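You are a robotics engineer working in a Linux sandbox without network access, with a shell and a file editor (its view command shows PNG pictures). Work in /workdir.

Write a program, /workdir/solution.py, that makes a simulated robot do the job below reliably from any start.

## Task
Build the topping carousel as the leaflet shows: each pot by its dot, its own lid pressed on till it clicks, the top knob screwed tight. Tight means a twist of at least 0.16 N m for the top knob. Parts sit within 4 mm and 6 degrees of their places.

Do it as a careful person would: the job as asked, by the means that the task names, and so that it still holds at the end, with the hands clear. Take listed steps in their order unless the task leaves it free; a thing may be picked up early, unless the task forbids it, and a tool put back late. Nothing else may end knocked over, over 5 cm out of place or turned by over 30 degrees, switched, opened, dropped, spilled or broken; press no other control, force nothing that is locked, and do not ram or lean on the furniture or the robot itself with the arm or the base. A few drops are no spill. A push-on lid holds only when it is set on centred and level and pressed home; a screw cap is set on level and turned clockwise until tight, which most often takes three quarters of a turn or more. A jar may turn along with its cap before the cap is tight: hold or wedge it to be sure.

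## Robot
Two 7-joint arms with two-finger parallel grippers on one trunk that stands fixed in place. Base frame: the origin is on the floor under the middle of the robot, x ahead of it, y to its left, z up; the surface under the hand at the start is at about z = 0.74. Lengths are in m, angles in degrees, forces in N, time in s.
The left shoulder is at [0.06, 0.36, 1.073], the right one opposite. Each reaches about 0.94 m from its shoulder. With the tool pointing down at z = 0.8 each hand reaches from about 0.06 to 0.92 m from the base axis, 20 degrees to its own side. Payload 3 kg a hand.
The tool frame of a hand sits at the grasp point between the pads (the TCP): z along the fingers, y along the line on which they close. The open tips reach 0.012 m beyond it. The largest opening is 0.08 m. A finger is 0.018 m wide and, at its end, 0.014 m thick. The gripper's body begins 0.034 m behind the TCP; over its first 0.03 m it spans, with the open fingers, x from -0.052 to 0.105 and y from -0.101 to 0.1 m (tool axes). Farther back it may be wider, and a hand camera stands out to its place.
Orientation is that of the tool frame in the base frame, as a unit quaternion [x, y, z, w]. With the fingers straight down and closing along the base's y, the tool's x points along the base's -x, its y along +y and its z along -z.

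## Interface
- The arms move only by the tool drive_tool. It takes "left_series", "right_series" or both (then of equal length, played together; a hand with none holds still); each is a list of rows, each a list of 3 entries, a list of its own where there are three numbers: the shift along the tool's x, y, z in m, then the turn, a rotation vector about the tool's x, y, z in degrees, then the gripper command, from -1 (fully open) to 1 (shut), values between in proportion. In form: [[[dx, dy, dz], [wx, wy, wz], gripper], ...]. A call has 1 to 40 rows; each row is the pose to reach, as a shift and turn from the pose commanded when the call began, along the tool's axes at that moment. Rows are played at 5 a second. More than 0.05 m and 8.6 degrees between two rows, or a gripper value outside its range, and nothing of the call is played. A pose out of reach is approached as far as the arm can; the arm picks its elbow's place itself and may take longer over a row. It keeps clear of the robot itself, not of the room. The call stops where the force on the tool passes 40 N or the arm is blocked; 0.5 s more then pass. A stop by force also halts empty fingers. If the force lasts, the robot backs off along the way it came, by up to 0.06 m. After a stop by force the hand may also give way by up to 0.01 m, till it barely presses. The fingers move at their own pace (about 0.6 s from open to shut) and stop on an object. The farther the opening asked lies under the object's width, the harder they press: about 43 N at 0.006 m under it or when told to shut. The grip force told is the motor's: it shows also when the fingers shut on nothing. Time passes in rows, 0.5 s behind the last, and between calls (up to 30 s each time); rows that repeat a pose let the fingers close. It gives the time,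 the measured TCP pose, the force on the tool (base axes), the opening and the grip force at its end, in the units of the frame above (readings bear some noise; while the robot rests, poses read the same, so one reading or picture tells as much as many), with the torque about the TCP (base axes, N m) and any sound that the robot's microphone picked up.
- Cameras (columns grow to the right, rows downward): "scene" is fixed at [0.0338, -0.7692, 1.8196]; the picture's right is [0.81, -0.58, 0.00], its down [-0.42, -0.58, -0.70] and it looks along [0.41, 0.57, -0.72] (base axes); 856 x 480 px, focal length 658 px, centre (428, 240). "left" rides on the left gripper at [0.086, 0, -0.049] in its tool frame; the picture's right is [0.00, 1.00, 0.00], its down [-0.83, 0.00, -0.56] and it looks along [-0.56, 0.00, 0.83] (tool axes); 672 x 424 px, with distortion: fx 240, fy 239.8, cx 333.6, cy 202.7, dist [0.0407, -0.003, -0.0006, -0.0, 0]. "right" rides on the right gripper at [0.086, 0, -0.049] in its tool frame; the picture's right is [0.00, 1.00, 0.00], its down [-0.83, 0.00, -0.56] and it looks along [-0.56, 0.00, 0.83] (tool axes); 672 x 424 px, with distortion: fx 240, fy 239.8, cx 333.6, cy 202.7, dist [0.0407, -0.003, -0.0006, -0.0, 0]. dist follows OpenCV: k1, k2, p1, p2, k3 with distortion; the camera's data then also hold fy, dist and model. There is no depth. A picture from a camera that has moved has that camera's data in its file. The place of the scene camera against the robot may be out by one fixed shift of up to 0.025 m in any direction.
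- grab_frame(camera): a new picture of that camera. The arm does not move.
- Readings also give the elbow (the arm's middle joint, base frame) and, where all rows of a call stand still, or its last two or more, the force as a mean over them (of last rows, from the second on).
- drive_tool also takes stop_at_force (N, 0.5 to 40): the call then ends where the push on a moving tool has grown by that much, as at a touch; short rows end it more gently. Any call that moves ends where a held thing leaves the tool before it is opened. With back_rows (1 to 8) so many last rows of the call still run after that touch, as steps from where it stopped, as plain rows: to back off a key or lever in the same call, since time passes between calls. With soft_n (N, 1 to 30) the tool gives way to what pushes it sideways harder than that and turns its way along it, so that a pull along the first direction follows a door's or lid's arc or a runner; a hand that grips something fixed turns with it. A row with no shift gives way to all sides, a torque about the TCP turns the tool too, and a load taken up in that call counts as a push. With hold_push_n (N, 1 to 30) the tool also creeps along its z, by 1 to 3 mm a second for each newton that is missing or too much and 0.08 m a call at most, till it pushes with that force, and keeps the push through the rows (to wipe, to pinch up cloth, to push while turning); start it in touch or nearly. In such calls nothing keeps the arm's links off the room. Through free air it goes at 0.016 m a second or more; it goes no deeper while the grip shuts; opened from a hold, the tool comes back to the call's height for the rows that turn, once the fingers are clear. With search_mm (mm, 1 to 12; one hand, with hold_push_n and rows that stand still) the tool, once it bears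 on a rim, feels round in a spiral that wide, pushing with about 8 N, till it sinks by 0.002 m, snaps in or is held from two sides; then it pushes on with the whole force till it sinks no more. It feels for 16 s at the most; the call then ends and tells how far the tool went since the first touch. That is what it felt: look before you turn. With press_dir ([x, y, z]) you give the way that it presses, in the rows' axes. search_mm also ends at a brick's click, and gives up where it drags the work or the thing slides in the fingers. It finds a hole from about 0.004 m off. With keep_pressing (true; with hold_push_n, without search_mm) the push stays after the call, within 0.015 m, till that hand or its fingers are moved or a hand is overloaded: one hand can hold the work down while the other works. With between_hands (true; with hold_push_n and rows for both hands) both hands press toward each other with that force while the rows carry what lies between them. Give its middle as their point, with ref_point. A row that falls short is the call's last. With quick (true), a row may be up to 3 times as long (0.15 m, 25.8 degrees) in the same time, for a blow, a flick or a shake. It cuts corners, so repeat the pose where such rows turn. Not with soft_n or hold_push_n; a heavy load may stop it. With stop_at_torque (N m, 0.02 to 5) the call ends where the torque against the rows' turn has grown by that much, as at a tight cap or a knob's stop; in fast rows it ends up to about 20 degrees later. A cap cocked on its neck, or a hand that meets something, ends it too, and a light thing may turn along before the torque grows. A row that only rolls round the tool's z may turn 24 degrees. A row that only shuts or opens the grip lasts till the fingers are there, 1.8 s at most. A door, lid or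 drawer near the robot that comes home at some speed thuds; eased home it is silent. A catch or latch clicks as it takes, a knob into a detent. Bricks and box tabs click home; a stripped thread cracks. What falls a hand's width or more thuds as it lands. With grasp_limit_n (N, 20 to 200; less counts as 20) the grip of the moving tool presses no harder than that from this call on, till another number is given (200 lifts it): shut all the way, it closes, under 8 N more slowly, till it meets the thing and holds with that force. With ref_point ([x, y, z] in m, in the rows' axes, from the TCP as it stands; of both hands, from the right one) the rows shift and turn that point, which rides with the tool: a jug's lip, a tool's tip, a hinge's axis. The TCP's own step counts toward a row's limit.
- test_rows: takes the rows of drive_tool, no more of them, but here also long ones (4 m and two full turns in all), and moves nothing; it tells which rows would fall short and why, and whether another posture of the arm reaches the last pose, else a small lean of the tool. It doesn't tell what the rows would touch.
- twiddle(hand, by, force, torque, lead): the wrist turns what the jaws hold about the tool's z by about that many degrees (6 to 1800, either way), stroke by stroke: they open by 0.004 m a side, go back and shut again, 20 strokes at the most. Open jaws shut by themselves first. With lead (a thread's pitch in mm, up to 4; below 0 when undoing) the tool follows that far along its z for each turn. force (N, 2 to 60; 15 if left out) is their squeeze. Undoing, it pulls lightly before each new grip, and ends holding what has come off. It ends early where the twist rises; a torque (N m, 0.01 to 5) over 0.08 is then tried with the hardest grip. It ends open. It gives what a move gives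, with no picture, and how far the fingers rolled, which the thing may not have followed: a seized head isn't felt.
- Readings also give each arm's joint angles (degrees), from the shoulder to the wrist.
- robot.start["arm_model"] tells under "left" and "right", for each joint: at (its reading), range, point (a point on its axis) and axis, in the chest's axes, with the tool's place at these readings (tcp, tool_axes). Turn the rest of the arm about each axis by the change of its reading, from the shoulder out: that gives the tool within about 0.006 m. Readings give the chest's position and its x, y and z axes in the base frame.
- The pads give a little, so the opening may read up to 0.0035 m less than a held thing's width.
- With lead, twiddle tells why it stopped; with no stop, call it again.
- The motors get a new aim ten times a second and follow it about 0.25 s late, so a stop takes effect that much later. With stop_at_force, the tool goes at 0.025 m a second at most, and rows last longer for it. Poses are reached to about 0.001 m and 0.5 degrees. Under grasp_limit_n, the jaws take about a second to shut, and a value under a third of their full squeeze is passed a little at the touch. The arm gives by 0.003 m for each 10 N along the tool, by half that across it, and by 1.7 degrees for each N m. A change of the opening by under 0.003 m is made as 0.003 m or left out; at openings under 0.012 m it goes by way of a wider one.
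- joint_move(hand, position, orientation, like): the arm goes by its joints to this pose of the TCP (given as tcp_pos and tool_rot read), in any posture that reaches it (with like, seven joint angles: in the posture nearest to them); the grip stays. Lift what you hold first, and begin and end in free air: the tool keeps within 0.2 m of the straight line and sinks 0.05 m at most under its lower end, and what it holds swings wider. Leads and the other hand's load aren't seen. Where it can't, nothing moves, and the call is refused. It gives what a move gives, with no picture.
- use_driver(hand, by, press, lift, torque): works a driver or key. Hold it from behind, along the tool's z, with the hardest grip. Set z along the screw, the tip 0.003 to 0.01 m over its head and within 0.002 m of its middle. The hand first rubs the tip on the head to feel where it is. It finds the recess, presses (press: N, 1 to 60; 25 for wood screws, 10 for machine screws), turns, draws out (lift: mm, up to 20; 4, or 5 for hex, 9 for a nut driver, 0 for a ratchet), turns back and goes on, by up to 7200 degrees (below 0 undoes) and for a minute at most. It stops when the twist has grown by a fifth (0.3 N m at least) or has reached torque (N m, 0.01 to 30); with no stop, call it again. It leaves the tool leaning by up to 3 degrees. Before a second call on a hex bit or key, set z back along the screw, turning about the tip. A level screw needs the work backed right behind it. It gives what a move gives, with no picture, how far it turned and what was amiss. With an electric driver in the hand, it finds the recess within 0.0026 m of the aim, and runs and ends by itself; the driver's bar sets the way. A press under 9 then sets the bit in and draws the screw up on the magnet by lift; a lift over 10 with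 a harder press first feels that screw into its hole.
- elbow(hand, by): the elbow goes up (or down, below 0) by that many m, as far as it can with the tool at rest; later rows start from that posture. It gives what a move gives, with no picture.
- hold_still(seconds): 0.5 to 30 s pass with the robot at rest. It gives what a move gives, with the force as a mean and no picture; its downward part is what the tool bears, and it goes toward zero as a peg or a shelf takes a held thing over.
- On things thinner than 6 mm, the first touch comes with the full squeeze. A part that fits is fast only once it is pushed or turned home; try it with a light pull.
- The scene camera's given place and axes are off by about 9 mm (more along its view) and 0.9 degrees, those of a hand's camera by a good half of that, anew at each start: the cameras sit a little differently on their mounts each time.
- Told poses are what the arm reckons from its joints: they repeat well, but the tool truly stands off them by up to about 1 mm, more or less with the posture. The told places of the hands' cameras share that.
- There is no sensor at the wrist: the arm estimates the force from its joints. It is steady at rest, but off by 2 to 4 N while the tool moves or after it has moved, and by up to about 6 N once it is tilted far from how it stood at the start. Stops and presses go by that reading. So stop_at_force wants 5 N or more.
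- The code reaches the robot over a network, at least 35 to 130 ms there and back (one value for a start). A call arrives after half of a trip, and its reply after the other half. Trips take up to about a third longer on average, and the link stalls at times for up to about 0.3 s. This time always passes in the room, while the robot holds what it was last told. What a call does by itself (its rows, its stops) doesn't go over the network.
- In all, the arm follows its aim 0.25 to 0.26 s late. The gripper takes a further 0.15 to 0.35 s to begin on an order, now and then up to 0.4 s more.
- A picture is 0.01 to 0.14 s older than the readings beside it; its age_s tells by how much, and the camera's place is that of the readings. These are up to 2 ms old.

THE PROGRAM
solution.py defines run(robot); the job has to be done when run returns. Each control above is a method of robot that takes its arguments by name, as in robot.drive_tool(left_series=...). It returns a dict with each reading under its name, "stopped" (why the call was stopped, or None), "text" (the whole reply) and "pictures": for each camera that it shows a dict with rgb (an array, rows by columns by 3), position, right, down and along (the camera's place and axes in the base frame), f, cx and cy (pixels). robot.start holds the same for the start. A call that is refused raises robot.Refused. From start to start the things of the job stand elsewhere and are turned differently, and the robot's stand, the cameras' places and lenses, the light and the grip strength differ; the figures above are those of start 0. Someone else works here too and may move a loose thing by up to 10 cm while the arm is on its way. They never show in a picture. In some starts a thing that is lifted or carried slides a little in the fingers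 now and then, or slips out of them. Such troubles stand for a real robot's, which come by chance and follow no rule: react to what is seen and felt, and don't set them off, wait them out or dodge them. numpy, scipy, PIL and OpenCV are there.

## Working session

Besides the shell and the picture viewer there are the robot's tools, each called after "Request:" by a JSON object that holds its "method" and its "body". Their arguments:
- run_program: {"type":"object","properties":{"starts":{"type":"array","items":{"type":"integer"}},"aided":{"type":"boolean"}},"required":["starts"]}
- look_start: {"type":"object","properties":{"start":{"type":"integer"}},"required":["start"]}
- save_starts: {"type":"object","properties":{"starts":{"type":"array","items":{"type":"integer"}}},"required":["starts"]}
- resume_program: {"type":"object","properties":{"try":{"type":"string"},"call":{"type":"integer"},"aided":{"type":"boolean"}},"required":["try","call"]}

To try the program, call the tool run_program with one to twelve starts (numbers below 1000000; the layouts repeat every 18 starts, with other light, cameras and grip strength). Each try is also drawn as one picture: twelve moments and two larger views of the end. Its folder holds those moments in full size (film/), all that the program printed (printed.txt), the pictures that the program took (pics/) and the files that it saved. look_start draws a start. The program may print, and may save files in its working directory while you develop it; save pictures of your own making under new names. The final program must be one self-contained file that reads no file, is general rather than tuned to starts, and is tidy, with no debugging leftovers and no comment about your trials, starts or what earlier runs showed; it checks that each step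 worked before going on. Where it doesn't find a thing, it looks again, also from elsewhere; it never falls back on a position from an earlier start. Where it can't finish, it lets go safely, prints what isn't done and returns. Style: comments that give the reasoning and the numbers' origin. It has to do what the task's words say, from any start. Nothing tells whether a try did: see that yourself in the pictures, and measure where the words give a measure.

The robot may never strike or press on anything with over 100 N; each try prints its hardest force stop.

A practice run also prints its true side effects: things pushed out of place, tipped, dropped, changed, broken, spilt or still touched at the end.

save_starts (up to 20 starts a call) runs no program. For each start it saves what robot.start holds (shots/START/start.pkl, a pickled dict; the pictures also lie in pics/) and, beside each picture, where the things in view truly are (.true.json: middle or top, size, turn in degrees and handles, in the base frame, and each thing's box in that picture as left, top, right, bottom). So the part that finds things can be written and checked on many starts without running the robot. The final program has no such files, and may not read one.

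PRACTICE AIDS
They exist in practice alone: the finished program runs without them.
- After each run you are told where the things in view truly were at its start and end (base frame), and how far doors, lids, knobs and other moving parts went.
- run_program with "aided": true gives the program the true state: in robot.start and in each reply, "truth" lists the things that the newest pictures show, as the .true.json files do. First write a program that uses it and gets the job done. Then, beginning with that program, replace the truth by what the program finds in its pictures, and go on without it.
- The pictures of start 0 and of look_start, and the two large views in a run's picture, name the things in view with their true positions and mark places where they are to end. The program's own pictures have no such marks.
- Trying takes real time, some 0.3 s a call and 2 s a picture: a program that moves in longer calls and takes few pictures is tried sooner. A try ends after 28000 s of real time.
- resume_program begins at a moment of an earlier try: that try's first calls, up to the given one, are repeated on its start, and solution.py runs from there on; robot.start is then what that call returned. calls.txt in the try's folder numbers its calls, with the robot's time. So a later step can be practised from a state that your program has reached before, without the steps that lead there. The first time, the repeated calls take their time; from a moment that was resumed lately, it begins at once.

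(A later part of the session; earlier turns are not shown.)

View /workdir/dev/ends.png

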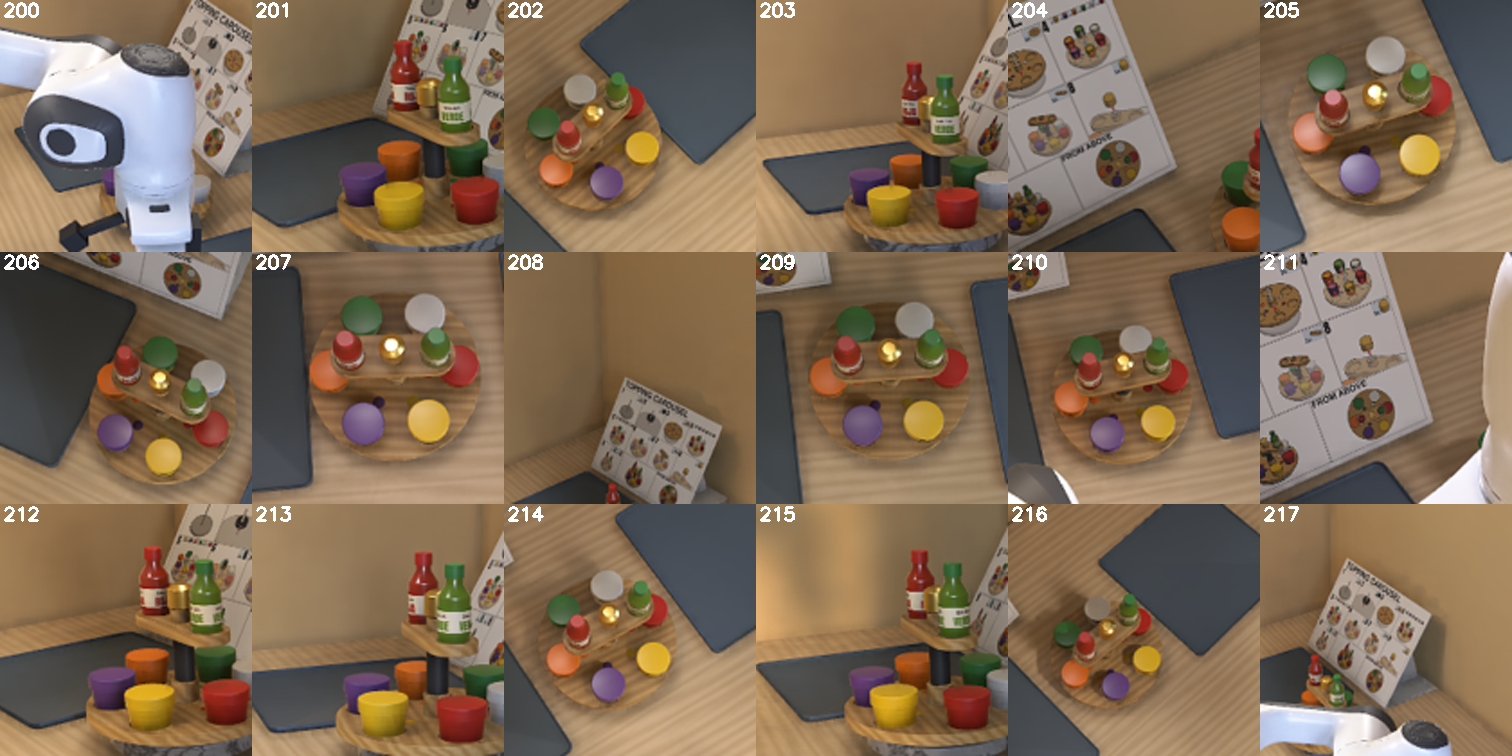

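View /workdir/dev/lasts.png

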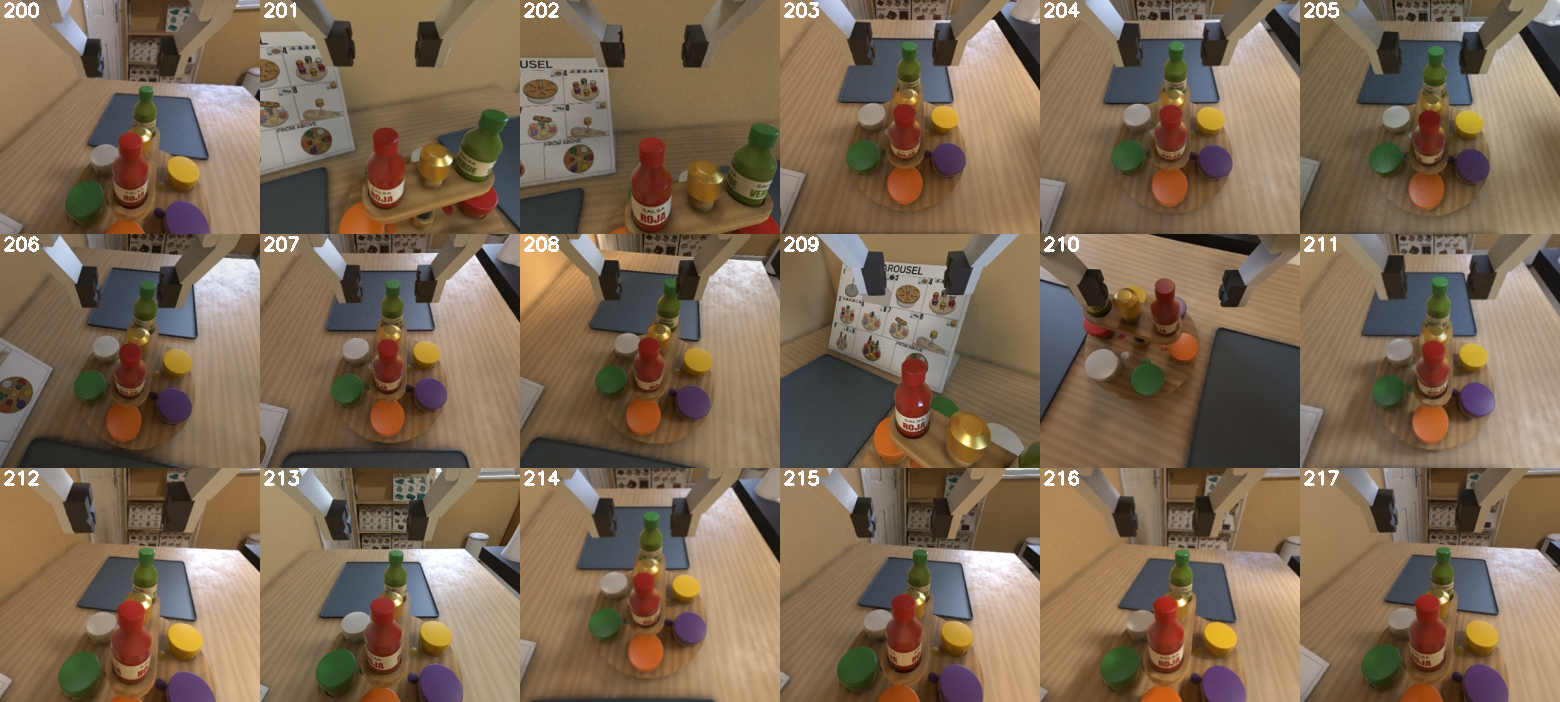

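```bash
cd /workdir; cat runs/05[345]_*/printed.txt | sed 's/^[a-z ]*: //' | sort | uniq -c; grep -l slipped runs/05[345]_*/printed.txt | wc -l; grep -l "been moved" runs/05[345]_*/printed.txt | wc -l
```

```text
     18 The carousel is built.
      1 it did not go into its seat
      1 it does not lie in the fingers as it should
     12 it slipped out of the fingers
     10 something has been moved
7
10
```

```bash
cd /workdir; python3 - <<'EOF'
import glob,cv2,numpy as np
rows=[]
for n in (200,204,208,211,217):
    d=glob.glob('/workdir/runs/05[345]_start%d'%n)[0]
    calls=[l.split() for l in open(d+'/calls.txt') if l[:1].isdigit()]
    fs=[f for f in sorted(glob.glob(d+'/pics/*.png'),key=lambda f:int(f.split('/')[-1].split('_')[0])) if int(f.split('/')[-1].split('_')[0])>0]
    last=max(i for i,c in enumerate(calls) if c[-1]=='twiddle')
    k=sum(c[-1]=='grab_frame' for c in calls[:last])
    row=[]
    for f in (fs[k],fs[-6],fs[-5]):
        t=cv2.resize(cv2.imread(f)[::-1,::-1],None,fx=0.7,fy=0.7,interpolation=cv2.INTER_AREA)
        cv2.putText(t,str(n),(3,16),0,0.6,(255,255,255),2); row.append(t)
    rows.append(np.hstack(row))
cv2.imwrite('/workdir/dev/reds.png',np.vstack(rows))
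EOF
```

```text
(no output)
```

View /workdir/dev/reds.png

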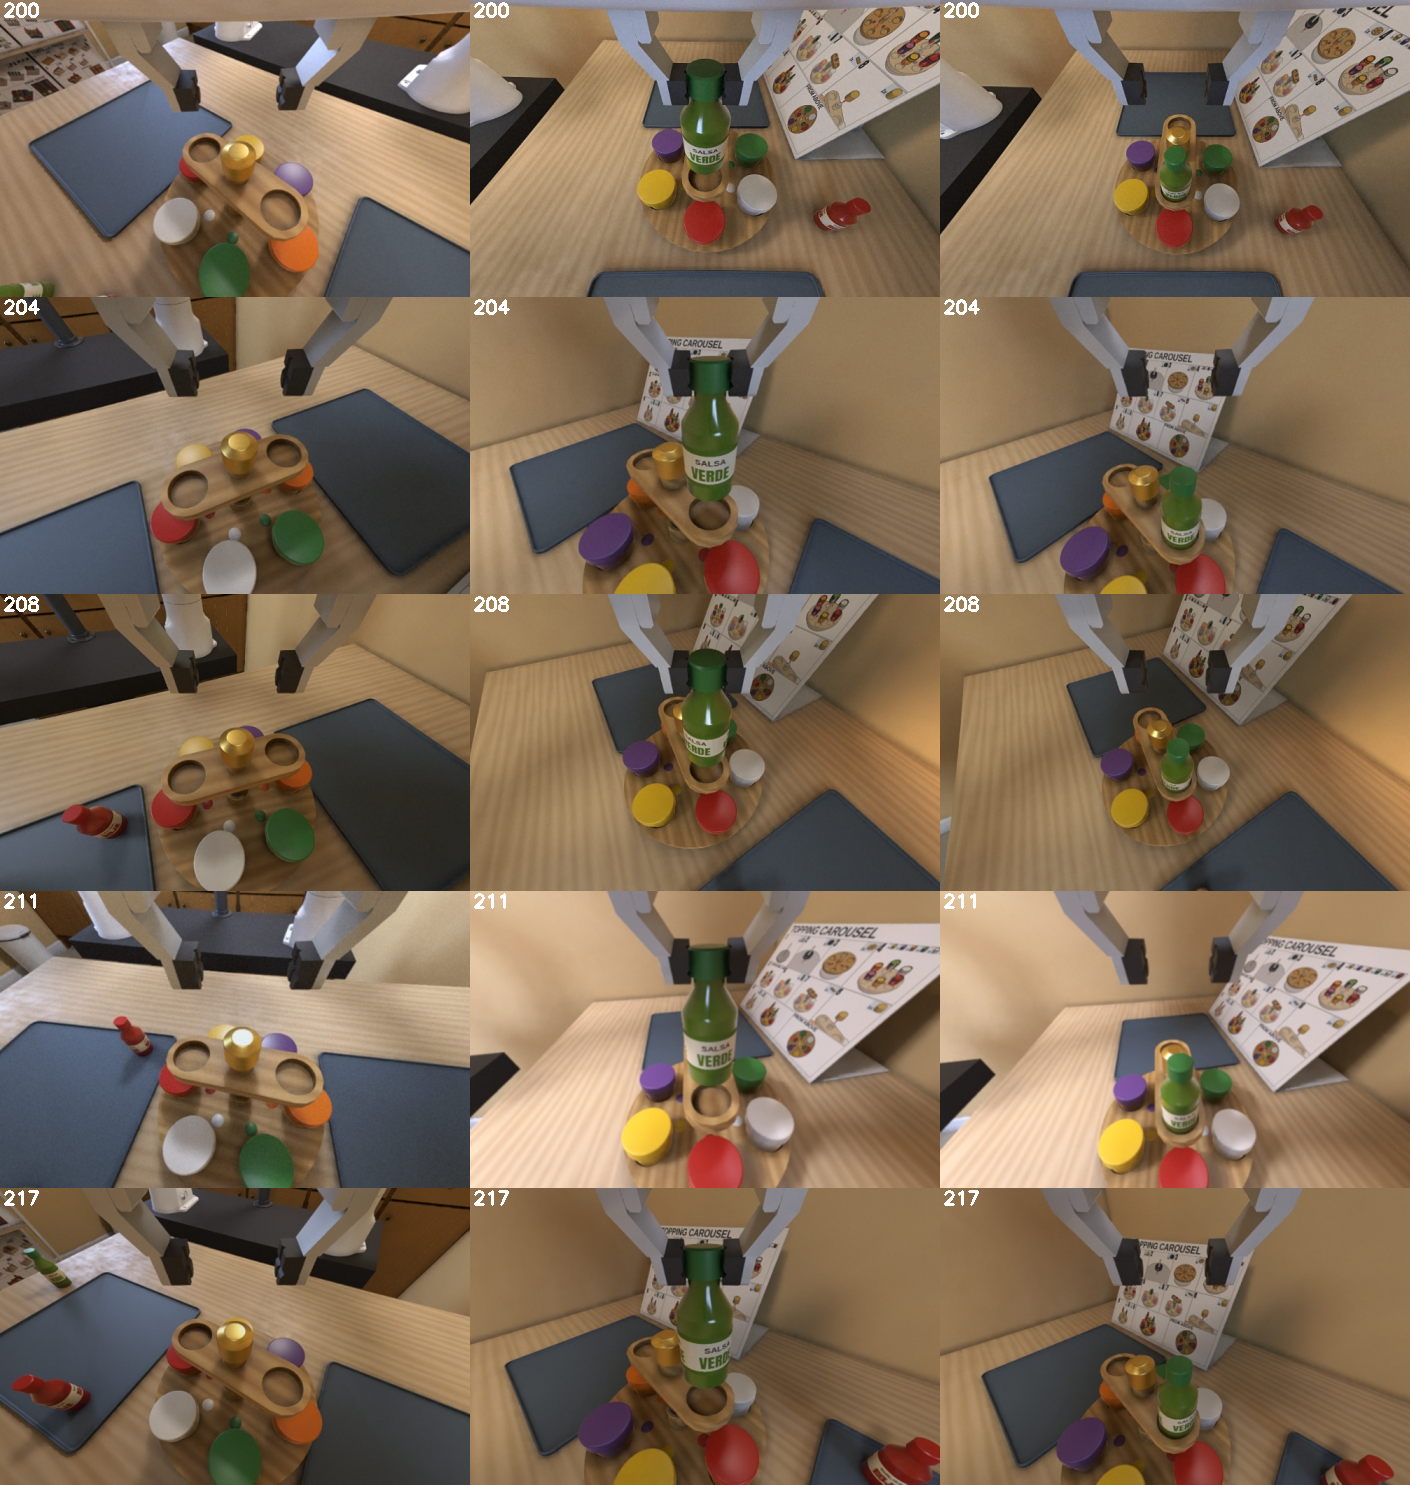

